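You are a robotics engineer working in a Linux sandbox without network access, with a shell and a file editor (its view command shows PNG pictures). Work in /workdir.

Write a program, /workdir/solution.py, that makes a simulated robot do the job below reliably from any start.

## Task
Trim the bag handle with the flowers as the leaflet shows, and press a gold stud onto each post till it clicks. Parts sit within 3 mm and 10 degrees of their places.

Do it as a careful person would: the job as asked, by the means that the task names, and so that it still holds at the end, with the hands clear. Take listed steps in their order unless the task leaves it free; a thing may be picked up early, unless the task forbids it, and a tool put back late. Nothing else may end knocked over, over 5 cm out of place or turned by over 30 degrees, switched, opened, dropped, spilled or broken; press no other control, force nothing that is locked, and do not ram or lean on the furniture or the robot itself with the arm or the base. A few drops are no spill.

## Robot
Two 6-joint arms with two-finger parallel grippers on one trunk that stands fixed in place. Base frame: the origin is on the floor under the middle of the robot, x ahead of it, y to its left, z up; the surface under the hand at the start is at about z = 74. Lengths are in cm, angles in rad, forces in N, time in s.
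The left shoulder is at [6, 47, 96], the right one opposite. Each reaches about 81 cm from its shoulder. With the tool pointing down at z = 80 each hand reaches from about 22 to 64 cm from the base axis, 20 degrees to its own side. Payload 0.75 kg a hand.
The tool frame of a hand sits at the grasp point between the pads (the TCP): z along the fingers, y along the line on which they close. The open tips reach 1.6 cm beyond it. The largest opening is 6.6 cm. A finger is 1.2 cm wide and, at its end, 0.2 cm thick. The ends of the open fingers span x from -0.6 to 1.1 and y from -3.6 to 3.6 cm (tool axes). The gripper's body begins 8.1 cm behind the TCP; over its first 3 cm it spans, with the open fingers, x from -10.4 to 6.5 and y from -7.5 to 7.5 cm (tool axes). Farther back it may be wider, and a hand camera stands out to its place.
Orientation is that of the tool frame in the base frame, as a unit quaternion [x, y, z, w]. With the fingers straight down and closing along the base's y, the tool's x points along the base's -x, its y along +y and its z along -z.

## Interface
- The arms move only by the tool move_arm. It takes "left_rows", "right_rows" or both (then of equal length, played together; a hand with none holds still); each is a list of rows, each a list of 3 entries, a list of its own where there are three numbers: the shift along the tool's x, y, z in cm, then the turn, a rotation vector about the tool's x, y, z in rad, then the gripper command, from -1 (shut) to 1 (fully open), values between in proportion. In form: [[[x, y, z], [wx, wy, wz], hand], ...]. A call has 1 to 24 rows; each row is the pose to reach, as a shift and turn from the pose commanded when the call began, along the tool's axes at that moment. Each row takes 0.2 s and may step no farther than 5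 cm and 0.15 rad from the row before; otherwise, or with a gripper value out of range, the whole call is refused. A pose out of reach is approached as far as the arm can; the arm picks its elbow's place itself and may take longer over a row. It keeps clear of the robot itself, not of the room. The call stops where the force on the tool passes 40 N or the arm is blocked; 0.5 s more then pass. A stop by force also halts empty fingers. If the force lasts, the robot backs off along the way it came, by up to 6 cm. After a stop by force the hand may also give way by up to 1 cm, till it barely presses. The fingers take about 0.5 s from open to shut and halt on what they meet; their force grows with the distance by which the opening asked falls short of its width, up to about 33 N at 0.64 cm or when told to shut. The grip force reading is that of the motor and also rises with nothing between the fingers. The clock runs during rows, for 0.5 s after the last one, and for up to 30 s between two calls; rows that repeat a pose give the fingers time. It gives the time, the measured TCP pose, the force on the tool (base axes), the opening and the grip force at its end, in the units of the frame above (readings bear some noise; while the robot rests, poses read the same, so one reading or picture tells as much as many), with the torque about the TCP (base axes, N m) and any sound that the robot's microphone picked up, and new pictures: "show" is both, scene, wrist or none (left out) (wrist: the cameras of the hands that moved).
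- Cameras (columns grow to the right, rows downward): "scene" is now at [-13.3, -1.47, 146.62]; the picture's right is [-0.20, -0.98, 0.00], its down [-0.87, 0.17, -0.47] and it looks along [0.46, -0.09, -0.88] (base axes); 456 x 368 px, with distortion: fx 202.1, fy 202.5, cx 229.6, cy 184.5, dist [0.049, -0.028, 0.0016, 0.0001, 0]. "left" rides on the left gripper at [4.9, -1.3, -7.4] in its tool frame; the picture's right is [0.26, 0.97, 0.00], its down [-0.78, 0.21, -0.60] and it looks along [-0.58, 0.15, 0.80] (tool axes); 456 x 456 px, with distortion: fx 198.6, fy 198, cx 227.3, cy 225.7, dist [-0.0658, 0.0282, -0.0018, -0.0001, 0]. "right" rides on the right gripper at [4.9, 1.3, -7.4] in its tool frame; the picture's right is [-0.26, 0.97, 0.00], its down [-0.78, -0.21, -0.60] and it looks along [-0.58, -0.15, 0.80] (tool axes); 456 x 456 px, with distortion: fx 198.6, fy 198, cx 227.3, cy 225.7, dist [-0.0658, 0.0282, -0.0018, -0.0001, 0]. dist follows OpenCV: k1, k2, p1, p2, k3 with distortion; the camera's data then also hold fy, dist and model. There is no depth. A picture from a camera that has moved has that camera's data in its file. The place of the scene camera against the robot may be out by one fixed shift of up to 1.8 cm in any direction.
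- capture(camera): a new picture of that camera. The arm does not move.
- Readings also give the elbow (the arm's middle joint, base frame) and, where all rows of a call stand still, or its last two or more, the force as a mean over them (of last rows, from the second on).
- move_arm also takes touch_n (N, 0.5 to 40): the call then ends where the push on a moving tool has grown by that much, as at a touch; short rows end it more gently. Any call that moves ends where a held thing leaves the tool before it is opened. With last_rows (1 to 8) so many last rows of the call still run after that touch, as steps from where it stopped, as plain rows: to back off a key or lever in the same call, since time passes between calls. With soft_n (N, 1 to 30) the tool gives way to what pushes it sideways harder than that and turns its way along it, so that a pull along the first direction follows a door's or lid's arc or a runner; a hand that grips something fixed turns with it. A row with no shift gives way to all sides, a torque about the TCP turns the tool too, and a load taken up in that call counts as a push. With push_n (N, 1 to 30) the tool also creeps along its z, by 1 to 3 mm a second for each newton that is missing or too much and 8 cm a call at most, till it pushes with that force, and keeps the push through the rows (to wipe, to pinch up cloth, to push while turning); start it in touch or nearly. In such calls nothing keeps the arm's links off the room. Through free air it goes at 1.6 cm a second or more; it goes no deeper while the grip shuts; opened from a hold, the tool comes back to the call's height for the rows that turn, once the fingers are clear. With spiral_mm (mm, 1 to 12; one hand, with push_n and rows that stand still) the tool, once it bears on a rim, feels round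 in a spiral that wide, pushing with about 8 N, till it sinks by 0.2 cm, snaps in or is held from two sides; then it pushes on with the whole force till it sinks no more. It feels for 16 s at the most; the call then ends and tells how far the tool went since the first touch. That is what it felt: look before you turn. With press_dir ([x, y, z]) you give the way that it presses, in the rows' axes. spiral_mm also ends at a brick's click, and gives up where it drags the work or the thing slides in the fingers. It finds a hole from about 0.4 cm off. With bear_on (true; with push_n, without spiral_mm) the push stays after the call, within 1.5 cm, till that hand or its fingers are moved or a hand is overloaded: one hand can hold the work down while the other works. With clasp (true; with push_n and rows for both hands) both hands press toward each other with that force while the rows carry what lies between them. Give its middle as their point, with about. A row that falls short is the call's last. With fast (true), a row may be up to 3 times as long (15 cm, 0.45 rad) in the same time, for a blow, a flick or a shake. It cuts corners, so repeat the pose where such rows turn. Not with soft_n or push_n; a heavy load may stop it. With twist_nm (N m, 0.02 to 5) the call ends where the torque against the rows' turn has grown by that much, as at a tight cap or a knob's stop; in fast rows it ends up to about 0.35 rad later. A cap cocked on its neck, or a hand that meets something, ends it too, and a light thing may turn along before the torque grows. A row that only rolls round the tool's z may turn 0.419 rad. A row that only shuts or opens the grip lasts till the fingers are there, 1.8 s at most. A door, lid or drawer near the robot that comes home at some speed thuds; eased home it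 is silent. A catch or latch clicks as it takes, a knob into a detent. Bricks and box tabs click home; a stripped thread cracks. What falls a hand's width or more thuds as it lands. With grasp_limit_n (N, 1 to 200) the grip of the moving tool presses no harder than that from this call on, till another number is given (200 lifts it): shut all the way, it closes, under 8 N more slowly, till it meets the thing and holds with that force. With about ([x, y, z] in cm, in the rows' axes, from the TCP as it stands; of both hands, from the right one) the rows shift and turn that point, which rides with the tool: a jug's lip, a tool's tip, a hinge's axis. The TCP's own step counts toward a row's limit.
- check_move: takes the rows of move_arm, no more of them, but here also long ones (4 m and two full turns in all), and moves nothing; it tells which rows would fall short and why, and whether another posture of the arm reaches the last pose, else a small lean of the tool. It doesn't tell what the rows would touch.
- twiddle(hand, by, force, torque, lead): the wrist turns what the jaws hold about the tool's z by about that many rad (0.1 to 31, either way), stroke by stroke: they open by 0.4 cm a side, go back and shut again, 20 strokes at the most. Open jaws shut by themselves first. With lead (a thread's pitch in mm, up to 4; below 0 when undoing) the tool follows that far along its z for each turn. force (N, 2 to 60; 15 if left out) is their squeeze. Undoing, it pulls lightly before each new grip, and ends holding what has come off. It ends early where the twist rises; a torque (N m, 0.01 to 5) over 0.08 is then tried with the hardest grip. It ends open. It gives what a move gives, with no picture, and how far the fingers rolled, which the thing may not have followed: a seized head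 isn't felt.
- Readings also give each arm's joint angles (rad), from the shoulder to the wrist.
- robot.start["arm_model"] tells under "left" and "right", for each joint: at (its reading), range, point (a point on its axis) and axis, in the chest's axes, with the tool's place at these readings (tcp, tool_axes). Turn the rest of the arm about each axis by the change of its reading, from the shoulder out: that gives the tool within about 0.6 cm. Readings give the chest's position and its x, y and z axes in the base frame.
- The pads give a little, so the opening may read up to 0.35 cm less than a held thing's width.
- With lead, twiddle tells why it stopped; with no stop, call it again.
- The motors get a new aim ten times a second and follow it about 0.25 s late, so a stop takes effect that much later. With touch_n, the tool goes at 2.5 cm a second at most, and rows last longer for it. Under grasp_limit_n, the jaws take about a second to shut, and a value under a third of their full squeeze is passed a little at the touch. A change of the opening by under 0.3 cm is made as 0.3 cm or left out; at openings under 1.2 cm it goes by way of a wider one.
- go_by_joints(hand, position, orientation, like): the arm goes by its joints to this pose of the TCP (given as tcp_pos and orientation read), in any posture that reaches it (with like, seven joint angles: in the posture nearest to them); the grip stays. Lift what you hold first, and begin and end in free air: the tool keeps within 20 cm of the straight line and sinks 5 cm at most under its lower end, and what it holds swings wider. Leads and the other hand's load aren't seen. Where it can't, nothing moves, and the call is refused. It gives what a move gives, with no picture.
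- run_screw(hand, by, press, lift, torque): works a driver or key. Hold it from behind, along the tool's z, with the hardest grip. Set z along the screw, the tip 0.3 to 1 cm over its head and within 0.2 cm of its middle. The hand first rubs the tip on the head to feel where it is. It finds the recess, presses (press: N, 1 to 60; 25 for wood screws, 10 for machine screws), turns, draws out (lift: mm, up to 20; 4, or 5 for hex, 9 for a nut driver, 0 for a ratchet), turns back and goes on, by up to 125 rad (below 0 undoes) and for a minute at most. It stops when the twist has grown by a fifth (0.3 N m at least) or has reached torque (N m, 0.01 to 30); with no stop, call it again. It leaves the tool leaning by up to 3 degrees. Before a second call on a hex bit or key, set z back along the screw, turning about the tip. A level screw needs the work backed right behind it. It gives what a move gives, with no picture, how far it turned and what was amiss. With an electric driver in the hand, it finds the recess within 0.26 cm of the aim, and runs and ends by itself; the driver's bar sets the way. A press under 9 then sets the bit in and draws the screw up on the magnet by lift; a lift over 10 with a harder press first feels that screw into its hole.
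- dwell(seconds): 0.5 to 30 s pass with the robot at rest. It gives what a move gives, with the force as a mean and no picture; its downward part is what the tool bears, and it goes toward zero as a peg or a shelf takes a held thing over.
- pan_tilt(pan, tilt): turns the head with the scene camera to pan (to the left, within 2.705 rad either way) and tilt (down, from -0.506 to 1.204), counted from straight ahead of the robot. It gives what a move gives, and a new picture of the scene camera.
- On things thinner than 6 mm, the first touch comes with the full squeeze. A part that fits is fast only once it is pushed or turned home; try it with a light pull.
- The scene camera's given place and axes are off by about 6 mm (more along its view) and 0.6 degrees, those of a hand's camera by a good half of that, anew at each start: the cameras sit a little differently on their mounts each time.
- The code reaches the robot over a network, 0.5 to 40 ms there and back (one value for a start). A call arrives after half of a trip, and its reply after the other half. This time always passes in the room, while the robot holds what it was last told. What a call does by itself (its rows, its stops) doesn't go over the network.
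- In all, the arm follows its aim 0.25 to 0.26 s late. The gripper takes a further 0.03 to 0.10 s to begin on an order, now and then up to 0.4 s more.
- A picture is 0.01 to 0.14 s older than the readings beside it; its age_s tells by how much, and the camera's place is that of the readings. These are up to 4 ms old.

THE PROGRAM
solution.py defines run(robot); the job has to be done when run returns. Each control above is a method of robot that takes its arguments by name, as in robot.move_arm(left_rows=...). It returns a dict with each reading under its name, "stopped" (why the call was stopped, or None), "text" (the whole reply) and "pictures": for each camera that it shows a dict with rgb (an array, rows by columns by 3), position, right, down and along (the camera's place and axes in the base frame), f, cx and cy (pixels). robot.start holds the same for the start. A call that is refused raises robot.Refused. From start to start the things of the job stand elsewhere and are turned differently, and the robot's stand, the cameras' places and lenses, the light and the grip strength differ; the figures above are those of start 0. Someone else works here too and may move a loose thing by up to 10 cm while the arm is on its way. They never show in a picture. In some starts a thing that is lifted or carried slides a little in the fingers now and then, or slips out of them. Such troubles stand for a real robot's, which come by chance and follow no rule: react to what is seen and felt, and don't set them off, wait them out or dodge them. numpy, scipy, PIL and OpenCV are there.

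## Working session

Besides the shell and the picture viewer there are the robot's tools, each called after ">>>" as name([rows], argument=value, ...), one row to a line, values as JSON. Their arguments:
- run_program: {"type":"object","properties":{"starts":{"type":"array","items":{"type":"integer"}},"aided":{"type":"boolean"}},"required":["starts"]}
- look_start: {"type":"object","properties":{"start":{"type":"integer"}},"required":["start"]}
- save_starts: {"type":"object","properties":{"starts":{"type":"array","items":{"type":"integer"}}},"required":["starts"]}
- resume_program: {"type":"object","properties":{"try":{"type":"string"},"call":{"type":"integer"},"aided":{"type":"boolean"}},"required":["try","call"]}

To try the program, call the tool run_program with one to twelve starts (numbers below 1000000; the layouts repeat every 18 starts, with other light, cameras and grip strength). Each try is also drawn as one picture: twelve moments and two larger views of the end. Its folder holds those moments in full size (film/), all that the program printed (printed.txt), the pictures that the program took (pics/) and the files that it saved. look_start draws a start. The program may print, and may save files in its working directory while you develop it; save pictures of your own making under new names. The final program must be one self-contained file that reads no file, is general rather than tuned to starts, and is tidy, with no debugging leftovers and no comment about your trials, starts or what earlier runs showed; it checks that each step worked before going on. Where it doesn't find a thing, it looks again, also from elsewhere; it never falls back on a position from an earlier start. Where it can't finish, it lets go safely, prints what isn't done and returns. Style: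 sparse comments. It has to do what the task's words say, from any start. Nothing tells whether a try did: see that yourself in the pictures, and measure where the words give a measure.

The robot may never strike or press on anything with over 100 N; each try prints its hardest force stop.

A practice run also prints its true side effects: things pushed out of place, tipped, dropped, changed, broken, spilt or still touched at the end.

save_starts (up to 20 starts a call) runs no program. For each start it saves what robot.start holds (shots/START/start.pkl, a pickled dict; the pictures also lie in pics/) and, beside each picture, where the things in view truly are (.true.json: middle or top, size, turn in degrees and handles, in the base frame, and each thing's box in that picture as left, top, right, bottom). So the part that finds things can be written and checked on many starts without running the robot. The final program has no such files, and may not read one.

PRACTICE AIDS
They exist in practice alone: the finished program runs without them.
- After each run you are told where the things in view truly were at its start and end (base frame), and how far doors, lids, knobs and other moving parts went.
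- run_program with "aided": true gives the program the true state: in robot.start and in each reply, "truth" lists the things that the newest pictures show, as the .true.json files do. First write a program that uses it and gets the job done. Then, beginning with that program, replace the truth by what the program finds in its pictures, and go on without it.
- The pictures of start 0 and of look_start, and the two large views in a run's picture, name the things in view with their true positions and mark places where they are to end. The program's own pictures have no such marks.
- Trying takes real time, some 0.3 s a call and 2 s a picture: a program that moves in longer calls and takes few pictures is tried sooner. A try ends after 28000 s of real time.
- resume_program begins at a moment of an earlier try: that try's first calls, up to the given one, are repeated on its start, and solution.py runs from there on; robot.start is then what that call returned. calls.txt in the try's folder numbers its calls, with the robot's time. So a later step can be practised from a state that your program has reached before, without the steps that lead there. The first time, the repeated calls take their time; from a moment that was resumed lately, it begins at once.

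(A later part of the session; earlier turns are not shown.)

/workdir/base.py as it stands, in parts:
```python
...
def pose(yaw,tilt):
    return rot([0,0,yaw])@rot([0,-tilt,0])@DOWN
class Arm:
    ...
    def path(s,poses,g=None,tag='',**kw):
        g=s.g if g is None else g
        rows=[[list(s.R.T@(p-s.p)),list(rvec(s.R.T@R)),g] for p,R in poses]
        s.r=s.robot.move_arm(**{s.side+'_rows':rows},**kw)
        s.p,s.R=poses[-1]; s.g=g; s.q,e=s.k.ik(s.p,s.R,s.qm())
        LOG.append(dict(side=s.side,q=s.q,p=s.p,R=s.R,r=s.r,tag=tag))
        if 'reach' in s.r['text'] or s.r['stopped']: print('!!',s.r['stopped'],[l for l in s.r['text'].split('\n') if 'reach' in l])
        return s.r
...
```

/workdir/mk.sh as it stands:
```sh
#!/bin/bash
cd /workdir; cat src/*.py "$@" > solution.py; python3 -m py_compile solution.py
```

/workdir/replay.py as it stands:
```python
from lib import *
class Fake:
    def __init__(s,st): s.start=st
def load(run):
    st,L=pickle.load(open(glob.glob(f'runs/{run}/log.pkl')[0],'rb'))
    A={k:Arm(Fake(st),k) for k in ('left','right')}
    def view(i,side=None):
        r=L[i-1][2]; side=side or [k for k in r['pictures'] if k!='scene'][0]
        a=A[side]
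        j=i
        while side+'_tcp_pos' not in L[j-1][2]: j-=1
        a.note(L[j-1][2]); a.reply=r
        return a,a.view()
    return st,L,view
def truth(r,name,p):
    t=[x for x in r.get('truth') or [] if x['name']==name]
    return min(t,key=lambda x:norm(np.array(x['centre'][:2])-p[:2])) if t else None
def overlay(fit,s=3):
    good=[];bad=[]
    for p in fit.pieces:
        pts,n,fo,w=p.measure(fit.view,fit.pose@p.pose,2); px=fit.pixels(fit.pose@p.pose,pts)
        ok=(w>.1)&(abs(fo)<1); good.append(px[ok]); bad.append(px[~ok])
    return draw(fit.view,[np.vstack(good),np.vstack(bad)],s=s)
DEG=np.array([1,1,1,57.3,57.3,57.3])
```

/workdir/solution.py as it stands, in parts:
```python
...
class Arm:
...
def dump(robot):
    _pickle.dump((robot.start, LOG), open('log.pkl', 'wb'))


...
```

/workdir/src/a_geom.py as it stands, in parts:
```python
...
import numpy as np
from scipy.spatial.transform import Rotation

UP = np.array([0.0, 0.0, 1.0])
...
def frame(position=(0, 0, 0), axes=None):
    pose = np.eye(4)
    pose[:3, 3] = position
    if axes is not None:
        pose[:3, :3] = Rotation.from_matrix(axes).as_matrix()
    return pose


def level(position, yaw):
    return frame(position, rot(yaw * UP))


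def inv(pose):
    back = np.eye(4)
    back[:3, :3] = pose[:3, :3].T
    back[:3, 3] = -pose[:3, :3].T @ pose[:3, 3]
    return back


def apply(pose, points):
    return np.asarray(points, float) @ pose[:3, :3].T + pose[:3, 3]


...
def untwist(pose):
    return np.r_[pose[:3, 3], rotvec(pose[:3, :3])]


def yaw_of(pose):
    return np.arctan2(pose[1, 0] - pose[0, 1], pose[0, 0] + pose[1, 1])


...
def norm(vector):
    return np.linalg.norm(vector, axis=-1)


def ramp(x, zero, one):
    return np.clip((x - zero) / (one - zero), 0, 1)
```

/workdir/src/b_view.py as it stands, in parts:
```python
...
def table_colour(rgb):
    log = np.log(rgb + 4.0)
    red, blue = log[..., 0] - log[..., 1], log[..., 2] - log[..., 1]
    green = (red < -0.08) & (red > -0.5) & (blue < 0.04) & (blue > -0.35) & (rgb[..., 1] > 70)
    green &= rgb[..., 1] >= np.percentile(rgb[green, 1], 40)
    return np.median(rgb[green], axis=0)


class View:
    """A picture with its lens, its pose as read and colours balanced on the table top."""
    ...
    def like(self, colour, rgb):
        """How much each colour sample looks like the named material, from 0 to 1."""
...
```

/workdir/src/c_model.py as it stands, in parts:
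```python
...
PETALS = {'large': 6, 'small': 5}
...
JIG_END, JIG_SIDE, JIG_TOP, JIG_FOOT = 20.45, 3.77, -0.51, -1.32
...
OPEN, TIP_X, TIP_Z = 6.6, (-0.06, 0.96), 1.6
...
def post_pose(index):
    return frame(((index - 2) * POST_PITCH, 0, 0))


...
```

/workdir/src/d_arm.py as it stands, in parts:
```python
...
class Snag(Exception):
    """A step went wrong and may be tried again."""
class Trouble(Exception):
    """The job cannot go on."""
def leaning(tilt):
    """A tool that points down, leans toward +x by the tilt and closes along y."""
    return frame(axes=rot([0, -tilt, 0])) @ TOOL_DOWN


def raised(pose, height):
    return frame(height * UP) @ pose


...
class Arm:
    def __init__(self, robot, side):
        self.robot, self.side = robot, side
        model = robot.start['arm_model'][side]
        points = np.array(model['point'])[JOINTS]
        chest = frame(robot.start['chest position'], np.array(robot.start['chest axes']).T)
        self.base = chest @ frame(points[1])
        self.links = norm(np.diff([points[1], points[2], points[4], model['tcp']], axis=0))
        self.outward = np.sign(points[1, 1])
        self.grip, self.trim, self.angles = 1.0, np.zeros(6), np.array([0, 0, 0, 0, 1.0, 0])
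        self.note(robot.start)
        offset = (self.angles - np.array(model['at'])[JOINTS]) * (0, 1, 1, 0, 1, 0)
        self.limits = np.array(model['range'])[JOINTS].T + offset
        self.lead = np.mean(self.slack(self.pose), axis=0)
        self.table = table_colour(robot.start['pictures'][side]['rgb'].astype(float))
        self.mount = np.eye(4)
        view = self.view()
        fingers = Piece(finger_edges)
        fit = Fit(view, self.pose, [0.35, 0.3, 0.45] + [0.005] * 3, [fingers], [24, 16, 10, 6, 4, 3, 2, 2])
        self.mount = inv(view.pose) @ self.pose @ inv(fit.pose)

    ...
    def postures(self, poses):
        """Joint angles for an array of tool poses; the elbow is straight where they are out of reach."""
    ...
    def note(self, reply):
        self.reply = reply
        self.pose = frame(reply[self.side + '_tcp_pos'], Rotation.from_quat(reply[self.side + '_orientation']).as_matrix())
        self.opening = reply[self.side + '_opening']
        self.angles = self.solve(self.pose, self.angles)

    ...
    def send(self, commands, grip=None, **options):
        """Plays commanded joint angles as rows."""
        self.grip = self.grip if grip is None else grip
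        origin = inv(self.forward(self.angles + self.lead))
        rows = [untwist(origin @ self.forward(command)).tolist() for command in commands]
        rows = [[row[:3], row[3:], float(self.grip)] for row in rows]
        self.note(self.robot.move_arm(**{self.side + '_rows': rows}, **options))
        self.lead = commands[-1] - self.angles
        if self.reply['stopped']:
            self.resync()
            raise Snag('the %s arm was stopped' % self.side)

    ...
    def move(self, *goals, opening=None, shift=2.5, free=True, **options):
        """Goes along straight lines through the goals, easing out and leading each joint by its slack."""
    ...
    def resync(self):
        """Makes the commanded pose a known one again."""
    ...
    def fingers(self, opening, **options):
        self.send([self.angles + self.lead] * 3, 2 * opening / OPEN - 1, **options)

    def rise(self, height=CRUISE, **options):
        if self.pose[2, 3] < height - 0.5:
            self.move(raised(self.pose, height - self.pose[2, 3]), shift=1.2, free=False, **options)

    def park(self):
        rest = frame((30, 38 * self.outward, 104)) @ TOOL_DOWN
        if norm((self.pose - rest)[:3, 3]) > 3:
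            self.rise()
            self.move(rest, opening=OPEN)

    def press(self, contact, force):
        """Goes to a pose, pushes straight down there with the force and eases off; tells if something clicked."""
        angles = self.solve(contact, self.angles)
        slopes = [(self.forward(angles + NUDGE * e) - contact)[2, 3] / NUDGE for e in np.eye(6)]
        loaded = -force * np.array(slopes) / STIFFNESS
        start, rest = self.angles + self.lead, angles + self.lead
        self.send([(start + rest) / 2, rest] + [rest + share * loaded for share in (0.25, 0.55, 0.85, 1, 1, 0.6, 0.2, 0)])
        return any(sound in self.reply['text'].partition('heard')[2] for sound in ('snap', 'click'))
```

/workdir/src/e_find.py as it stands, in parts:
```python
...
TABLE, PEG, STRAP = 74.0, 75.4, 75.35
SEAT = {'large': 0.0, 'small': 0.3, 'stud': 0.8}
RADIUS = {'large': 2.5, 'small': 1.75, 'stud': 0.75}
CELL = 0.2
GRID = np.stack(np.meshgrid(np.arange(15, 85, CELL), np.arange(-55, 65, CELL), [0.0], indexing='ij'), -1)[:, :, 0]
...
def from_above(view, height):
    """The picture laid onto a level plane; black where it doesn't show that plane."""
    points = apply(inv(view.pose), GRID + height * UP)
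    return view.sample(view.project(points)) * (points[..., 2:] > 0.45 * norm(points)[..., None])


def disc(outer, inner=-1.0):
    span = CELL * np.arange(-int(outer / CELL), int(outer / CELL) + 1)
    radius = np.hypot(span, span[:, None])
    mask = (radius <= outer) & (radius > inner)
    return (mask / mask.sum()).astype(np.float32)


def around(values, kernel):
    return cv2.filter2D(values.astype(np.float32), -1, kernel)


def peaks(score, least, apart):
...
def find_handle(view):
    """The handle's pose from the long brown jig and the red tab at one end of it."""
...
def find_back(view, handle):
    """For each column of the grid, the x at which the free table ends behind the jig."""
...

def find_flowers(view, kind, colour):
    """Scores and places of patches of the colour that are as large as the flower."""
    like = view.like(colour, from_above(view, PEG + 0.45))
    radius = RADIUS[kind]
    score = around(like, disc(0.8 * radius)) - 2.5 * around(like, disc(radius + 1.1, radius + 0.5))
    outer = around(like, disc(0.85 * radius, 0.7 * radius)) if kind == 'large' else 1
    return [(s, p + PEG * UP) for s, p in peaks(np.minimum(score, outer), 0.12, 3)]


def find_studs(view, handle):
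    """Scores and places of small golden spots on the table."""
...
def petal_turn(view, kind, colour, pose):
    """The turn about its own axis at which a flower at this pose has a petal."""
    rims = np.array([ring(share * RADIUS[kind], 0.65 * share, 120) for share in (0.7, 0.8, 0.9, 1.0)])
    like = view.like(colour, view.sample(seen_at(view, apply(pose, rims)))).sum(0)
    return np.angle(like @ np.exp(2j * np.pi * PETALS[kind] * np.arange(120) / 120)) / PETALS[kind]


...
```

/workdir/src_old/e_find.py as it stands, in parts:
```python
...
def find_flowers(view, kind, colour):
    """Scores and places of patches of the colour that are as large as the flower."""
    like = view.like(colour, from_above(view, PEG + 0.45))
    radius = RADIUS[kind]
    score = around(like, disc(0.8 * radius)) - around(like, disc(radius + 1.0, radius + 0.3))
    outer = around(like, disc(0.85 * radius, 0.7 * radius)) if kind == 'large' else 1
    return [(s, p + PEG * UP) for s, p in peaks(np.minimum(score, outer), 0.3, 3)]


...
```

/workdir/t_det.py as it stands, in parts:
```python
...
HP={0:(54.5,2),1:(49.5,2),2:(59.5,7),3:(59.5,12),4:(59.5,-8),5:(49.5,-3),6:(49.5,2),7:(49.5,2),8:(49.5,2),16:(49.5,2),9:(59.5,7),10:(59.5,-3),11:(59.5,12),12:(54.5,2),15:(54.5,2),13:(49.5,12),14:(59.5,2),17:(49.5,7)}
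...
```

```bash
cd /workdir && python3 - <<'E'
s=open('src/e_find.py').read()
s=s.replace("""    score = around(like, disc(0.8 * radius)) - 2.5 * around(like, disc(radius + 1.1, radius + 0.5))
    outer = around(like, disc(0.85 * radius, 0.7 * radius)) if kind == 'large' else 1
    return [(s, p + PEG * UP) for s, p in peaks(np.minimum(score, outer), 0.12, 3)]
""","""    size = around(like, disc(2 * radius)) * 4
    score = np.minimum(around(like, disc(0.8 * radius)), 1.5 * size) * ramp(size, 1.7, 1.2)
    return [(s, p + PEG * UP) for s, p in peaks(score, 0.15, 3)]
""")
open('src/e_find.py','w').write(s)
E
cat > src/f_plan.py <<'E'


# ---------------------------------------------------------------- choosing arm and grip

PAD = np.array([(1.45, 0, -0.55), (0.96, 0, 1.6), (-0.06, 0, 1.6), (-0.55, 0, -0.55)])
BODY = np.array([(x, y, -8.1) for x, half in ((-10.4, 4), (-3, 7.5), (3, 7.5), (6.5, 4)) for y in (-half, half)])
LEAFLET_LEAN = 0.45
TILTS = (0.0, 0.1, 0.2, 0.3, 0.4, 0.5, 0.56, 0.62, 0.68)

# Per kind: the fingertips' height over the foot, the height gripped, the width held and the opening to come with.
GRIPS = {'large': (0.15, 0.55, 4.52, 6.6), 'small': (0.22, 0.5, 3.1, 5.2), 'stud': (0.35, 0.5, 1.36, 3.4)}
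# Turns from a petal to the tool at which the fingers sit firmly.
SPINS = {'large': (0.0,), 'small': (np.pi / 10, -np.pi / 10), 'stud': (0.0,)}


def holding(tilt, low, high):
    """The tool with its lowest tip at one height and the middle of its pads over the origin at another."""
    pad = apply(leaning(tilt), PAD)
    pad[:, 2] += low - pad[:, 2].min()
    cuts = [a[0] + (b[0] - a[0]) * (high - a[2]) / (b[2] - a[2])
            for a, b in zip(pad, pad[1:]) if (a[2] - high) * (b[2] - high) < 0]
    return frame((-np.mean(cuts), 0, pad[0, 2] - apply(leaning(tilt), PAD)[0, 2])) @ leaning(tilt)


def turns_of(count, first=0.0):
    return np.array([level((0, 0, 0), first + 2 * np.pi * k / count) for k in range(count)])


class Room:
    """What the hands have to keep clear of."""

    def __init__(self, handle, back):
        self.handle, self.back = handle, back

    def strain(self, arm, poses):
        """How awkward each tool pose is; from 1 on it is not to be used."""
        terms = []
        for lift in (0, 6):
            angles = arm.postures(raised(poses, lift))
            spare = np.minimum(angles - arm.limits[0], arm.limits[1] - angles)
            terms += [(1.0 - angles[:, 2]) / 0.55, (0.35 - spare.min(1)) / 0.28,
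                      (0.75 - angles[:, 4] * np.cos(angles[:, 3])) / 0.5]
        body = np.einsum('nij,kj->nki', poses[:, :3, :3], BODY) + poses[:, None, :3, 3]
        foot = np.interp(body[..., 1], GRID[0, :, 1], self.back)
        room = foot + LEAFLET_LEAN * (body[..., 2] - TABLE) - body[..., 0]
        wrist = poses[:, :3, 3] - arm.links[2] * poses[:, :3, 2]
        terms += [(5 - room.min(1)) / 3.5, (80.5 - body[..., 2].min(1)) / 2.2, (26 - wrist[:, 0]) / 6]
        terms = np.maximum(terms, 0)
        return np.sum(terms ** 6, 0) ** (1 / 6)

    def crowding(self, poses, opening, others):
        """How near the open fingertips come to the jig or to other parts; from 1 on they touch."""
        tips = np.array([(x, side * (opening / 2 + y), z) for x, y, z in ((-0.06, 0.1, 1.6), (0.96, 0.1, 1.6), (-0.3, 0.4, 0.5), (1.2, 0.4, 0.5))
                         for side in (-1, 1)])
        tips = np.einsum('nij,kj->nki', poses[:, :3, :3], tips) + poses[:, None, :3, 3]
        jig = apply(inv(self.handle), tips)
        gaps = [np.max(np.dstack([abs(jig[..., 0]) - JIG_END, abs(jig[..., 1]) - JIG_SIDE, jig[..., 2] - JIG_TOP]), axis=2)]
        gaps += [norm((tips - part.pose[:3, 3])[..., :2]) - RADIUS[part.kind] for part in others]
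        return np.maximum(1 - np.min(gaps, axis=(0, 2)) / 0.5, 0)


class Grip:
    """An arm, a tool pose in the part's frame, and the pose that the part is to get by it."""

    def __init__(self, strain, arm, tilt, tool, goal):
        self.strain, self.arm, self.tilt, self.tool, self.goal = strain, arm, tilt, tool, goal


def best_grip(room, arms, kind, start, goal, others=(), any_turn=False):
    """The easiest way for one hand to take a part from one pose to another."""
    low, high, _, opening = GRIPS[kind]
    count, best = PETALS.get(kind, 24), None
    for arm in arms:
        for spin in SPINS[kind]:
            turns = turns_of(count, spin)
            ends = turns_of(24) if any_turn else turns
            for tilt in TILTS:
                hold = holding(tilt, low, high)
                take = np.maximum(room.strain(arm, start @ turns @ hold), 0.95 * room.crowding(start @ turns @ hold, opening, others))
                put = room.strain(arm, goal @ ends @ hold)
                strain = (take.min() ** 6 + put.min() ** 6) ** (1 / 6) + 0.1 * abs(tilt - 0.3)
                if best is None or strain < best.strain:
                    turn = turns[take.argmin()]
                    best = Grip(strain, arm, tilt, turn @ hold, goal @ ends[put.argmin()] @ inv(turn))
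    return best
E
cat > t_plan.py <<'E'
from t_det import *
O=pickle.load(open('lay.pkl','rb'))
for k in range(18):
    st=pickle.load(open(f'shots/{k}/start.pkl','rb'))
    if k==0: arms=[Arm(Fake(st),s) for s in ('left','right')]
    p=st['pictures']['scene']; v=View(p,table_colour(p['rgb'].astype(float)))
    h=level(HP[k]+(STRAP,),-np.pi/2)
    ims=None
    import os
    f=f'runs/013_start{k}/log.pkl'
    if os.path.exists(f):
        p=pickle.load(open(f,'rb'))[1][2][2]['pictures']['scene']; v=View(p,table_colour(p['rgb'].astype(float)))
        hs=find_handle(v); v.pose[:2,3]+=(h-hs)[:2,3]
        back=find_back(v,h); print('   back',back[::25].round(0))
    else: back=np.full(GRID.shape[1],HP[k][0]+7)
    room=Room(h,back)
    g=lambda n:[t for (nm,_),t in O[k]['T'].items() if nm==n]
    s=''; t0=time.time()
    for kind in ('large','small'):
        s+=' |'
        for i,t in enumerate(g(kind+' flower')[:5]):
            b=best_grip(room,arms,kind,level(t['centre'][:2]+[75.4],np.radians(t['yaw'])),raised(h@post_pose(i),SEAT[kind]))
            s+=' %s%.1f:%.2f'%(b.arm.side[0].upper(),b.tilt,b.strain)
    s+=' | spot'
    for i in range(5):
        b=best_grip(room,arms,'stud',level((HP[k][0]-12,0,74),0),raised(h@post_pose(i),.8)); s+=' %s%.1f:%.2f'%(b.arm.side[0].upper(),b.tilt,b.strain)
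    print(k,HP[k],s,'%.1fs'%(time.time()-t0))
E
python3 t_plan.py; python3 t_det.py | grep small
```

```text
0 (54.5, 2)  | L0.3:0.07 L0.4:0.29 L0.6:0.54 R0.6:0.70 L0.3:2.20 | L0.7:1.99 R0.3:2.19 L0.6:0.68 R0.5:0.46 R0.4:0.15 | spot L0.3:0.17 L0.4:0.31 L0.6:0.50 R0.5:0.45 R0.4:0.20 0.3s
1 (49.5, 2)  | L0.4:0.01 L0.3:0.09 L0.4:0.35 R0.4:0.19 R0.6:0.98 | R0.3:2.19 R0.7:0.96 R0.6:0.45 R0.4:0.15 R0.3:0.00 | spot L0.3:0.00 L0.3:0.05 L0.5:0.25 R0.4:0.15 R0.3:0.00 0.3s
   back [85. 85. 85. 85. 85. 85. 85. 85. 79. 67. 68. 68. 69. 69. 69. 70. 70. 79. 85. 85. 85. 85. 85. 62.]
2 (59.5, 7)  | L0.4:0.21 L0.5:0.38 L0.6:0.60 L0.7:1.02 L0.3:2.20 | L0.3:2.20 R0.3:2.20 L0.7:1.04 R0.7:1.49 R0.7:0.72 | spot L0.5:0.36 L0.5:0.37 L0.6:0.60 L0.7:1.07 R0.6:0.81 0.3s
3 (59.5, 12)  | L0.3:0.07 L0.4:0.19 L0.5:0.36 L0.6:0.60 L0.7:1.11 | L0.6:0.61 L0.3:2.20 L0.5:0.44 L0.7:1.07 R0.7:1.35 | spot L0.5:0.36 L0.5:0.37 L0.5:0.38 L0.6:0.66 L0.7:1.12 0.3s
4 (59.5, -8)  | L0.7:0.80 L0.7:2.03 R0.7:0.97 R0.4:0.38 R0.7:0.76 | R0.3:2.19 R0.7:0.83 R0.6:0.50 R0.6:0.35 R0.4:0.10 | spot L0.6:0.90 R0.6:1.01 R0.6:0.53 R0.5:0.38 R0.5:0.37 0.3s
5 (49.5, -3)  | L0.3:0.07 L0.4:0.28 L0.6:0.56 R0.4:0.55 R0.7:1.61 | R0.7:1.08 R0.6:0.50 R0.4:0.21 R0.3:0.00 R0.4:0.01 | spot L0.3:0.00 L0.5:0.23 R0.4:0.21 R0.3:0.00 R0.3:0.00 0.3s
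6 (49.5, 2)  | L0.4:0.01 L0.3:0.07 L0.4:0.35 R0.6:0.56 L0.7:1.49 | L0.7:1.11 R0.7:0.96 L0.5:0.36 R0.4:0.15 R0.3:0.00 | spot L0.3:0.00 L0.3:0.05 L0.5:0.25 R0.4:0.15 R0.3:0.00 0.3s
   back [85. 85. 79. 85. 80. 79. 74. 67. 66. 66. 65. 65. 64. 64. 63. 79. 85. 85. 85. 85. 85. 85. 85. 50.]
7 (49.5, 2)  | L0.3:0.00 L0.3:0.02 L0.4:0.35 R0.5:0.44 L0.7:1.49 | L0.7:1.34 R0.7:0.96 L0.5:0.41 R0.4:0.15 R0.3:0.00 | spot L0.3:0.00 L0.3:0.05 L0.5:0.25 R0.4:0.15 R0.3:0.00 0.3s
8 (49.5, 2)  | L0.4:0.01 L0.3:0.07 L0.4:0.35 R0.4:0.26 R0.7:0.73 | R0.3:2.19 R0.7:0.96 R0.6:0.45 R0.4:0.15 R0.3:0.00 | spot L0.3:0.00 L0.3:0.05 L0.5:0.25 R0.4:0.15 R0.3:0.00 0.3s
9 (59.5, 7)  | L0.4:0.21 L0.5:0.38 L0.6:0.60 L0.7:1.02 L0.3:2.20 | L0.7:1.37 R0.3:2.20 L0.6:0.67 R0.7:1.52 R0.7:0.72 | spot L0.5:0.36 L0.5:0.37 L0.6:0.60 L0.7:1.07 R0.6:0.81 0.3s
   back [85. 85. 85. 85. 85. 85. 85. 71. 70. 69. 69. 68. 67. 67. 64. 76. 85. 85. 85. 85. 85. 85. 85. 60.]
10 (59.5, -3)  | L0.6:0.50 L0.7:0.85 L0.3:2.20 R0.7:0.98 R0.3:2.20 | R0.3:2.20 R0.7:1.92 R0.7:0.77 R0.5:0.63 R0.5:0.33 | spot L0.6:0.52 L0.6:0.97 R0.6:0.93 R0.6:0.51 R0.5:0.38 0.3s
11 (59.5, 12)  | L0.3:0.07 L0.4:0.19 L0.5:0.38 L0.6:0.60 L0.7:1.11 | L0.6:0.47 L0.7:0.89 L0.5:0.34 L0.6:0.66 R0.7:1.35 | spot L0.5:0.36 L0.5:0.37 L0.5:0.38 L0.6:0.66 L0.7:1.12 0.3s
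   back [85. 85. 85. 85. 85. 85. 85. 85. 72. 71. 71. 70. 69. 68. 67. 67. 67. 85. 85. 85. 85. 85. 85. 60.]
12 (54.5, 2)  | L0.3:0.06 L0.4:0.29 L0.6:0.54 R0.6:0.75 L0.3:2.20 | L0.6:0.80 R0.3:2.19 L0.6:0.60 R0.6:0.50 R0.4:0.15 | spot L0.3:0.17 L0.4:0.31 L0.6:0.50 R0.5:0.45 R0.4:0.20 0.3s
13 (49.5, 12)  | L0.3:0.07 L0.4:0.05 L0.4:0.10 L0.3:0.14 L0.5:0.33 | L0.6:0.47 L0.7:1.58 L0.4:0.21 L0.7:0.76 R0.5:0.41 | spot L0.3:0.00 L0.3:0.00 L0.3:0.00 L0.4:0.06 L0.5:0.29 0.3s
   back [85. 85. 85. 85. 85. 85. 85. 85. 85. 77. 75. 74. 72. 70. 69. 67. 66. 66. 80. 85. 85. 85. 85. 60.]
14 (59.5, 2)  | L0.5:0.40 L0.6:0.54 L0.7:0.93 R0.7:0.84 L0.3:2.20 | R0.3:2.20 R0.3:2.20 L0.7:1.52 R0.7:0.74 R0.6:0.46 | spot L0.5:0.37 L0.6:0.55 L0.7:1.04 R0.6:0.86 R0.6:0.50 0.3s
15 (54.5, 2)  | L0.3:0.07 L0.4:0.29 L0.6:0.54 R0.6:0.47 R0.6:0.62 | R0.3:2.20 R0.3:2.19 R0.7:0.75 R0.5:0.45 R0.4:0.15 | spot L0.3:0.17 L0.4:0.31 L0.6:0.50 R0.5:0.45 R0.4:0.20 0.3s
   back [85. 85. 79. 85. 80. 80. 85. 85. 85. 85. 59. 59. 60. 60. 60. 60. 61. 61. 64. 85. 85. 85. 85. 59.]
16 (49.5, 2)  | L0.3:0.00 L0.3:0.02 L0.4:0.35 L0.6:0.60 L0.7:1.49 | L0.7:1.10 R0.7:0.96 L0.5:0.35 R0.4:0.15 R0.3:0.00 | spot L0.3:0.00 L0.3:0.05 L0.5:0.25 R0.4:0.15 R0.3:0.00 0.3s
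17 (49.5, 7)  | L0.4:0.01 L0.4:0.04 L0.3:0.08 L0.5:0.35 L0.6:0.67 | L0.7:1.02 R0.3:2.19 L0.5:0.35 R0.6:0.45 R0.4:0.15 | spot L0.3:0.00 L0.3:0.00 L0.4:0.06 L0.5:0.31 R0.4:0.13 0.3s
    small  white:0.98(0.6)[0.91@67,65][0.82@54,65] yellow:[0.99@41,30][0.89@47,-55][0.79@53,-49] red:[0.53@59,-11]0.35(0.9) pink:[0.70@49,34]0.41(0.9)[0.18@49,37] blue:0.76(0.7)[0.41@40,40][0.39@42,36]
    small  white:0.98(0.6)[0.65@74,60][0.55@73,65] yellow:0.80(0.9)[0.70@44,-53][0.68@43,-48] red:0.72(0.6)[0.64@48,-14][0.58@82,-35] pink:[0.79@79,-32][0.61@36,25]0.58(0.9) blue:0.84(0.8)[0.40@28,31][0.39@30,27]
    small  white:0.95(1.7)[0.71@65,56][0.66@63,65] yellow:0.84(2.1)[0.73@46,-51][0.46@40,24] red:[0.63@57,-18]0.49(1.9) pink:0.49(1.6)[0.41@45,26][0.40@49,27] blue:0.87(2.0)[0.38@37,28][0.37@38,32]
    small  white:0.99(1.1)[0.85@22,46][0.75@76,65] yellow:[0.92@47,-55][0.75@42,-55][0.71@41,-49] red:[0.64@53,-15][0.45@81,-32]0.42(1.6) pink:[0.80@85,-33]0.53(1.4)[0.42@42,24] blue:0.74(1.4)[0.38@33,28][0.37@36,32]
    small  white:0.98(0.4)[0.74@76,60][0.58@44,-29] yellow:[0.97@41,19][0.89@47,-55][0.86@53,-54] red:[0.67@58,-15]0.45(1.0) pink:[0.66@50,22]0.45(0.8)[0.21@52,24] blue:0.75(0.7)[0.40@43,30][0.38@44,26]
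    small  white:0.98(0.7)[0.60@78,61][0.57@64,65] yellow:0.94(0.8)[0.71@38,-53][0.69@38,-48] red:[0.80@79,-31]0.80(0.4)[0.78@49,-14] pink:0.71(0.7)[0.40@80,-30][0.39@82,-35] blue:0.90(0.7)[0.37@34,35][0.36@31,31]
```

```bash
cd /workdir && python3 - <<'E'
s=open('src/e_find.py').read()
s=s.replace("""    size = around(like, disc(2 * radius)) * 4
    score = np.minimum(around(like, disc(0.8 * radius)), 1.5 * size) * ramp(size, 1.7, 1.2)
    return [(s, p + PEG * UP) for s, p in peaks(score, 0.15, 3)]
""","""    score = around(like, disc(0.8 * radius)) - around(like, disc(radius + 1.0, radius + 0.3))
    return [(s, p + PEG * UP) for s, p in peaks(score, 0.25, 3)]
""")
s=s.replace('''def find_flowers(''','''def find_spots(view):
    """Clear places on the table, those with most room first."""
    clear = cv2.medianBlur((view.like('table', from_above(view, TABLE)) > 0.5).astype(np.uint8), 3)
    room = CELL * cv2.distanceTransform(np.pad(clear, 1), cv2.DIST_L2, 5)[1:-1, 1:-1]
    score = np.minimum(room, 6.5) - norm(GRID - (40, 0, 0)) / 12
    return [p + TABLE * UP for _, p in peaks(score * (room > 3.5), 0.5, 5)]


def find_flowers(''')
open('src/e_find.py','w').write(s)
s=open('src/f_plan.py').read()
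s=s.replace("(80.5 - body[..., 2].min(1)) / 2.2","(80 - body[..., 2].min(1)) / 2.5")
s=s.replace("self.strain, self.arm, self.tilt, self.tool, self.goal = strain, arm, tilt, tool, goal","self.strain, self.arm, self.tilt, self.tool, self.goal = strain, arm, tilt, tool, goal\n        self.seat = None")
open('src/f_plan.py','w').write(s)
s=open('src/d_arm.py').read()
s=s.replace("""        self.lead = commands[-1] - self.angles
        if self.reply""","""        self.lead = commands[-1] - self.angles
        self.clicked |= any(sound in self.reply['text'].partition('heard')[2] for sound in ('snap', 'click'))
        if self.reply""")
s=s.replace("""        return any(sound in self.reply['text'].partition('heard')[2] for sound in ('snap', 'click'))
""","")
s=s.replace("and eases off; tells if something clicked.","and eases off.")
s=s.replace("        self.note(robot.start)\n","        self.clicked = False\n        self.note(robot.start)\n")
open('src/d_arm.py','w').write(s)
E
cat > src/g_job.py <<'E'


# ---------------------------------------------------------------- the job

# The leaflet's colours, from the ring to the red tab.
COLOURS = {'large': ('pink', 'blue', 'white', 'purple', 'yellow'), 'small': ('white', 'yellow', 'red', 'pink', 'blue')}
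RELEASE = {'large': 0.3, 'small': 0.62, 'stud': 0.85}
SWEEP = [(x, y, TABLE) for x in (30, 44, 58) for y in (-30, -10, 10, 30)]
FAR, NEAR = (40, 30, 20, 12, 8, 8, 5, 3, 2, 2, 2), (8, 6, 4, 3, 2, 2)


class Part:
    def __init__(self, kind, colour, pose=None):
        self.kind, self.colour, self.pose = kind, colour, pose
        self.seated = False

    def __str__(self):
        return 'a gold stud' if self.kind == 'stud' else 'the %s %s flower' % (self.kind, self.colour)


class Job:
    def __init__(self, robot):
        self.robot = robot
        self.arms = [Arm(robot, 'left'), Arm(robot, 'right')]
        self.flowers = [Part(kind, colour) for kind in COLOURS for colour in COLOURS[kind]]
        self.studs, self.spots = [], []
        self.stacks = [[] for _ in range(5)]
        self.handles, self.room = {}, None
        self.shift = np.zeros(3)
        self.grip = None

    # ---- looking

    def use(self, arm):
        for other in self.arms:
            if other is not arm:
                other.park()

    def overview(self, pan=0.0):
        self.use(None)
        picture = self.robot.pan_tilt(pan=pan, tilt=0.93)['pictures']['scene']
        view = View(picture, table_colour(picture['rgb'].astype(float)))
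        view.pose[:3, 3] += self.shift
        return view

    def look(self, point, arms, distance=18):
        """A hand camera's picture of a point, from the easiest pose."""
        poses = np.vstack([frame(point) @ turns_of(12) @ leaning(tilt) @ frame((0, 0, -distance)) for tilt in (0.1, 0.3, 0.5, 0.7)])
        strains = [self.room.strain(arm, poses) for arm in arms]
        arm, strain = min(zip(arms, strains), key=lambda pair: pair[1].min())
        if strain.min() > 1:
            return None
        self.use(arm)
        arm.rise()
        arm.move(poses[strain.argmin()], show='wrist')
        return arm.view()

    def survey(self):
        for arm in self.arms:
            arm.park()
            arm.resync()
        for pan in (0.0, 0.25, -0.25):
            view = self.overview(pan)
            handle = find_handle(view)
            if handle is not None:
                break
        else:
            raise Trouble('the handle was not found')
        self.room = Room(handle, find_back(view, handle))
        for arm in self.arms[::-1]:
            self.handles[arm] = handle
            self.study_handle(arm)
        self.shift = np.mean([(pose - handle)[:3, 3] for pose in self.handles.values()], axis=0) * (1, 1, 0)
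        view.pose[:3, 3] += self.shift
        handle = frame(self.shift) @ handle
        self.room = Room(handle, find_back(view, handle))
        self.spots = find_spots(view)
        self.studs = [Part('stud', 'gold', frame(point)) for point in self.candidates(view, Part('stud', 'gold'))[:5]]
        for group in (self.flowers[:5], self.flowers[5:]):
            found = [points[0] for points in (self.candidates(view, part) for part in group) if points]
            for part in group if found else ():
                part.pose = frame(np.median(found, axis=0))
                part.pose = frame((self.candidates(view, part, 14) + [part.pose[:3, 3]])[0])

    def study_handle(self, arm):
        for index in sorted(range(5), key=lambda k: norm((self.room.handle @ post_pose(k) - arm.base)[:3, 3]))[:3]:
            view = self.look((self.handles[arm] @ post_pose(index))[:3, 3], [arm], 14)
            if view is not None and self.sight_handle(view, arm, index, True):
                return
            self.handles[arm] = self.room.handle
        raise Trouble('the %s hand does not see the handle' % arm.side)

    def sight_handle(self, view, arm, index, first):
        sigma = [1, 1, 1, 0.04, 0.04, 0.04] if first else [0.2, 0.2, 0.2, 0.01, 0.01, 0.01]
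        stacks = [[(part.kind, part.colour) for part in stack] for stack in self.stacks]
        fit = fit_handle(view, self.handles[arm] @ post_pose(index), index, stacks, sigma, FAR if first else NEAR)
        if sum(piece.hits for piece in fit.pieces) < 40:
            return False
        self.handles[arm] = fit.place @ inv(post_pose(index))
        return True

    def loose(self, but=None):
        return [part for part in self.flowers + self.studs if part is not but and part.pose is not None and not part.seated]

    def candidates(self, view, part, within=np.inf):
        """Places at which the picture may show the part, the likeliest first."""
        if part.kind == 'stud':
            found = find_studs(view, self.room.handle)
        else:
            found = find_flowers(view, part.kind, part.colour)
        twins = [other.pose[:3, 3] for other in self.flowers
                 if other is not part and other.colour == part.colour and other.pose is not None and other.kind == 'large']
        ranked = []
        for score, point in found:
            away = 0 if part.pose is None else norm((point - part.pose[:3, 3])[:2])
            tab = norm((point - apply(self.room.handle, (17, 0, 0)))[:2]) < 3
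            behind = point[0] > min(np.interp(point[1], GRID[0, :, 1], self.room.back), 74) or abs(point[1]) > 44
            if away < within and not (tab or behind or any(norm((point - twin)[:2]) < 3 for twin in twins)):
                ranked.append((away / 20 - score, len(ranked), point))
        return [point for _, _, point in sorted(ranked)]

    def sight(self, view, part, within=14):
        """Finds a part in a hand camera's picture and notes its pose."""
        for point in self.candidates(view, part, within)[:3]:
            guess = frame(point)
            if part.kind == 'stud':
                fit = fit_part(view, 'stud', 'gold', guess, [0.7, 0.7, 0.7, 1e-4, 1e-4, 1e-4], (6, 4, 3, 2, 2))
            else:
                guess = level(point, petal_turn(view, part.kind, part.colour, guess))
                fit = fit_part(view, part.kind, part.colour, guess, [1, 1, 1, 0.05, 0.05, 0.15], (8, 8, 6, 4, 3, 2, 2))
            if fit.share > 0.5 and TABLE - 1.5 < fit.place[2, 3] < PEG + 2.5:
                part.pose = fit.place
                return True
        return False

    def search(self, part):
        """Looks for a part from the head, and then all over the table with the hands."""
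        last = self.room.handle[:3, 3] if part.pose is None else part.pose[:3, 3]
        view = self.overview()
        self.spots = find_spots(view)
        for point in self.candidates(view, part)[:3] + sorted(SWEEP, key=lambda point: norm(point - last)):
            view = self.look(point, self.arms, 14)
            part.pose = frame(point)
            if view is not None and self.sight(view, part, 20):
                return
        raise Trouble('%s was not found' % part)

    # ---- choosing

    def seat(self, part, index):
        return raised(self.room.handle @ post_pose(index), SEAT[part.kind])

    def choose(self, part, index, arms):
        """A grip that takes the part to its post or, where that is too awkward, to a clear spot on the way."""
        seat, others = self.seat(part, index), self.loose(part)
        best = best_grip(self.room, arms, part.kind, part.pose, seat, others)
        best.seat = inv(seat) @ best.goal
        least = best.strain - 0.15
        for spot in self.spots[:6] if best.strain > 0.8 else ():
            if all(norm((other.pose[:3, 3] - spot)[:2]) > RADIUS[other.kind] + 4 for other in others):
                first = best_grip(self.room, arms, part.kind, part.pose, frame(spot), others, any_turn=True)
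                strain = max(first.strain, best_grip(self.room, self.arms, part.kind, first.goal, seat).strain)
                if strain < least:
                    best, least = first, strain - 0.1
        return best

    # ---- handling

    def home_in(self, arm, goal, aim, heights, tolerance):
        """Comes down over a goal that is measured anew in each picture; gives the goal as last seen."""
        for step, height in enumerate(heights + heights[-1:] * 4):
            arm.move(raised(goal, height), show='wrist')
            goal = aim(arm.view(), step == 0)
            miss = (arm.pose - raised(goal, height))[:3, 3]
            if step >= len(heights) - 1 and norm(miss[:2]) < tolerance and abs(miss[2]) < 0.15:
                break
        return goal

    def take(self, part, index):
        if part.pose is None:
            self.search(part)
        arm = (grip := self.choose(part, index, self.arms)).arm
        opening, before = GRIPS[part.kind][3], part.pose
        self.use(arm)
        arm.rise()
        arm.move(part.pose @ grip.tool @ frame((0, 0, -10)), opening=OPEN, show='wrist')
        if not self.sight(arm.view(), part):
            self.search(part)
            raise Snag('%s has moved' % part)
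        if norm((part.pose - before)[:2, 3]) > 4:
            raise Snag('%s has moved' % part)
        grip = self.choose(part, index, [arm])
        if grip.strain > 1.2:
            raise Snag('%s is out of reach' % part)

        def aim(view, first):
            shift = 0.7 if first else 0.3
            turn = [1e-4] * 3 if part.kind == 'stud' else [0.04, 0.04, 0.1]
            fit = fit_part(view, part.kind, part.colour, part.pose, [shift] * 3 + turn, (16, 12, 8, 6, 4, 3, 2, 2) if first else NEAR)
            if fit.share < 0.35:
                raise Snag('%s is lost from sight' % part)
            part.pose = fit.place
            return part.pose @ grip.tool

        arm.grip = 2 * opening / OPEN - 1
        self.home_in(arm, part.pose @ grip.tool, aim, [4.5, 1.8, 0.5, 0], 0.15)
        grip.tool = inv(part.pose) @ arm.pose
        arm.fingers(0, grasp_limit_n=200 if part.kind == 'stud' else 20)
        self.grip = grip
        self.check_hold(part)
        arm.move(part.pose @ frame(2 * UP) @ grip.tool, shift=0.7, free=False)
        arm.rise(show='wrist')
        self.sight_held(arm.view(), part, True)

    def check_hold(self, part):
        if abs(self.grip.arm.opening - GRIPS[part.kind][2]) > 0.6:
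            raise Snag('%s is not in the fingers' % part)

    def sight_held(self, view, part, first):
        grip = self.grip
        self.check_hold(part)
        sigma = [0.3, 0.1, 0.3] + ([0.01, 0.03, 1e-4] if part.kind == 'stud' else [0.05, 0.05, 0.08])
        fit = fit_part(view, part.kind, part.colour, grip.arm.pose @ inv(grip.tool), sigma, NEAR)
        if fit.share > 0.5:
            grip.tool = inv(fit.place) @ grip.arm.pose
        part.pose = grip.arm.pose @ inv(grip.tool)

    def let_go(self, part, gap):
        arm = self.grip.arm
        part.pose = arm.pose @ inv(self.grip.tool)
        self.grip = None
        arm.fingers(arm.opening + gap)

    def lay_down(self, part):
        arm, tool, goal = self.grip.arm, self.grip.tool, self.grip.goal
        arm.move(raised(goal @ tool, 5.5))
        arm.move(raised(goal @ tool, 1.0))
        arm.move(raised(goal @ tool, 0.0), shift=0.4, free=False)
        self.check_hold(part)
        self.let_go(part, 1.5)
        arm.rise()

    def thread(self, part, index):
        """Lowers the held part over its post and lets go."""
        grip, arm = self.grip, self.grip.arm

        def goal():
            return self.handles[arm] @ post_pose(index) @ grip.seat @ grip.tool

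        def aim(view, first):
            self.sight_held(view, part, first)
            if not self.sight_handle(view, arm, index, first):
                self.study_handle(arm)
                raise Snag('the handle is lost from sight')
            return goal()

        self.home_in(arm, goal(), aim, [5, 2.8, 1.9, 1.7], 0.08)
        arm.clicked = False
        for height in (1.1, RELEASE[part.kind]):
            arm.move(raised(goal(), height), shift=0.3, free=False, show='wrist')
            aim(arm.view(), False)
            where = inv(self.handles[arm] @ post_pose(index)) @ part.pose
            if where[2, 3] > max(height + 0.35, 1.2) or norm(where[:2, 3]) > 0.35:
                raise Snag('%s missed its post' % part)
        self.let_go(part, 1.1 if part.kind == 'stud' else 0.7)
        return arm

    def is_seated(self, arm, part, index):
        arm.move(raised(arm.pose, 3), shift=1, free=False, show='wrist')
        view = arm.view()
        self.sight_handle(view, arm, index, False)
        seat = raised(self.handles[arm] @ post_pose(index), SEAT[part.kind])
        turn = petal_turn(view, part.kind, part.colour, seat)
        fit = fit_part(view, part.kind, part.colour, seat @ level((0, 0, 0), turn), [0.15, 0.15, 0.4, 0.05, 0.05, 0.15], NEAR)
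        miss = untwist(inv(seat) @ fit.place)
        part.pose = fit.place
        return fit.share > 0.4 and norm(miss[:2]) < 0.25 and abs(miss[2]) < 0.25 and abs(miss[5]) < np.radians(7)

    def is_pressed(self, arm, part, index, grip):
        tip = grip.seat @ level((0, 0, 0), yaw_of(grip.tool @ inv(leaning(grip.tilt)))) @ holding(grip.tilt, 0, 0.05)

        def goal():
            return self.handles[arm] @ post_pose(index) @ tip

        def aim(view, first):
            self.sight_handle(view, arm, index, False)
            return goal()

        arm.move(raised(arm.pose, 2.2), shift=1, free=False)
        arm.fingers(0)
        for force in (26, 31, 34):
            self.home_in(arm, goal(), aim, [3.0, 2.6], 0.08)
            arm.press(raised(goal(), 2.25), force)
            arm.move(raised(arm.pose, 1), free=False)
            if arm.clicked:
                return True
        return False

    def recover(self, part):
        """Gets clear after a snag; keeps the part if it is still held."""
        grip = self.grip
        if grip is not None and abs(grip.arm.opening - GRIPS[part.kind][2]) > 0.6:
            self.let_go(part, 1.0)
            part.pose = frame(np.r_[part.pose[:2, 3], TABLE])
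        for arm in self.arms:
            arm.rise()

    def mount(self, part, index):
        for _ in range(12):
            try:
                if self.grip is None:
                    self.take(part, index)
                grip = self.grip
                if grip.seat is None:
                    self.lay_down(part)
                    continue
                arm = self.thread(part, index)
                if self.is_pressed(arm, part, index, grip) if part.kind == 'stud' else self.is_seated(arm, part, index):
                    part.seated = True
                    self.stacks[index].append(part)
                    return
            except Snag:
                self.recover(part)
        raise Trouble('%s would not go onto post %d' % (part, index + 1))

    def next_stud(self):
        """The loose stud and the open post that suit each other best, hardest post first."""
        studs = [part for part in self.studs if not part.seated]
        posts = [index for index, stack in enumerate(self.stacks) if len(stack) < 3]
        if not studs:
            self.studs.append(Part('stud', 'gold'))
            return self.studs[-1], posts[0]
        strains = np.array([[best_grip(self.room, self.arms, 'stud', part.pose, self.seat(part, index), self.loose(part)).strain
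                             for index in posts] for part in studs])
        rows, columns = linear_sum_assignment(np.minimum(strains, 1.3) ** 2)
        row, column = min(zip(rows, columns), key=lambda pair: posts[pair[1]])
        return studs[row], posts[column]

    def work(self):
        self.survey()
        for number, part in enumerate(self.flowers):
            self.mount(part, number % 5)
        for _ in self.stacks:
            self.mount(*self.next_stud())

    def finish(self):
        self.use(None)


def run(robot):
    job = Job(robot)
    try:
        job.work()
    except (Trouble, Snag, robot.Refused) as trouble:
        print('Not done:', trouble)
    job.finish()
E
sed -i 's/^from scipy.spatial.transform import Rotation/from scipy.optimize import linear_sum_assignment\nfrom scipy.spatial.transform import Rotation/' src/a_geom.py
cat > dev/hooks.py <<'E'


# DEV
import pickle as _pickle, traceback as _tb, time as _time
np.set_printoptions(precision=2, suppress=True, linewidth=200)
LOG, FITS, TR, STATE = [], [], open('trace.txt', 'w'), {}
DEG = np.array([1, 1, 1, 57.3, 57.3, 57.3])


def trace(*a):
    print(len(LOG), *a, file=TR, flush=True)


class Spy:
    def __init__(self, robot):
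        self._r = robot
        self.start, self.Refused = robot.start, robot.Refused
        self.truth = robot.start.get('truth')
        STATE['spy'] = self

    def __getattr__(self, name):
        def call(**kw):
            try:
                r = getattr(self._r, name)(**kw)
            except self.Refused as e:
                LOG.append((name, kw, {}))
                trace('REFUSED', name, e)
                raise
            slim = dict(r)
            slim['pictures'] = {k: {a: b for a, b in p.items() if a != 'rgb'} for k, p in (r.get('pictures') or {}).items()}
            LOG.append((name, kw, slim))
            if r.get('truth'):
                self.truth = r['truth']
            odd = [l for l in r.get('text', '').split('\n') if l.startswith('heard') or 'short' in l]
            if odd or r.get('stopped'):
                trace('!!', name, r.get('stopped'), [l[:200] for l in odd])
            return r
        return call


def nearest(name, p):
    t = [x for x in STATE['spy'].truth or [] if x['name'] == name]
    if not t:
        return ''
    x = min(t, key=lambda x: norm(np.array(x['centre'][:2]) - p[:2]))
    return 'T(%.1f %.1f %.1f y%d t%d)' % (*x['centre'][:2], x['foot_top_z'][0], x['yaw'], x['tilt'])


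NAMES = {'large': 'large flower', 'small': 'small flower', 'stud': 'press stud'}
_fit_part, _fit_handle = fit_part, fit_handle


def fit_part(view, kind, colour, guess, sigma, reaches):
    f = _fit_part(view, kind, colour, guess, sigma, reaches)
    FITS.append((len(LOG), 'part', view.pose, (kind, colour, guess, sigma, reaches), f.place))
    trace('  part', kind, colour, 'sh %.2f' % f.share, f.place[:3, 3], 'd', untwist(inv(guess) @ f.place) * DEG, nearest(NAMES[kind], f.place[:3, 3]))
    return f


def fit_handle(view, guess, index, stacks, sigma, reaches):
    f = _fit_handle(view, guess, index, stacks, sigma, reaches)
    FITS.append((len(LOG), 'handle', view.pose, (guess, index, stacks, sigma, reaches), f.place))
    job = STATE['job']
    rel = untwist(inv(f.place) @ job.grip.arm.pose @ inv(job.grip.tool) @ inv(job.grip.seat)) * DEG if job.grip and job.grip.seat is not None else ''
    trace('  hndl', index, [p.hits for p in f.pieces], f.place[:3, 3], 'd', untwist(inv(guess) @ f.place) * DEG, 'rel', rel)
    return f


def _wrap(name):
    inner = getattr(Job, name)

    def outer(self, *a, **k):
        STATE['job'] = self
        if name in ('mount', 'take', 'search', 'lay_down', 'thread', 'recover', 'is_pressed', 'study_handle'):
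            trace(name.upper(), *[x for x in a if isinstance(x, (Part, int))])
        try:
            r = inner(self, *a, **k)
        except Snag as e:
            if not hasattr(e, 'told'):
                e.told = 1
                trace('SNAG', e)
                print(len(LOG), 'snag', e)
            raise
        if name == 'choose':
            trace('  choose', r.arm.side, 'tilt', r.tilt, 'strain %.2f' % r.strain, 'relay' if r.seat is None else '', r.goal[:3, 3])
        if name == 'take':
            trace('  opening', self.grip.arm.opening)
        if name in ('is_seated', 'is_pressed'):
            trace(name, r)
            if not r:
                print(len(LOG), name, r, a[1])
        return r
    setattr(Job, name, outer)


for _n in 'mount take search lay_down thread recover is_pressed is_seated study_handle choose survey'.split():
    _wrap(_n)
_run = run


def run(robot):
    spy = Spy(robot)
    try:
        _run(spy)
    except Exception:
        print(_tb.format_exc()[-900:])
    finally:
        print('calls', len(LOG), 'cpu %.0f' % _time.process_time())
        _pickle.dump((robot.start, LOG, FITS), open('log.pkl', 'wb'))
E
./mk.sh dev/hooks.py; python3 -c "import sys; print(sys.version)"; cat runs/013_start14/calls.txt | cut -c1-150
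```

```text
3.13.15 (main, Aug  5 2026, 12:25:43) [GCC 15.3.0]
1 3.2 s move_arm
2 6.8 s move_arm
3 7.9 s pan_tilt
4 11.8 s move_arm
5 14.5 s move_arm
6 17.5 s move_arm
7 21.9 s move_arm
8 25.8 s move_arm
9 28.6 s move_arm
10 31.5 s move_arm
11 35.9 s move_arm
```

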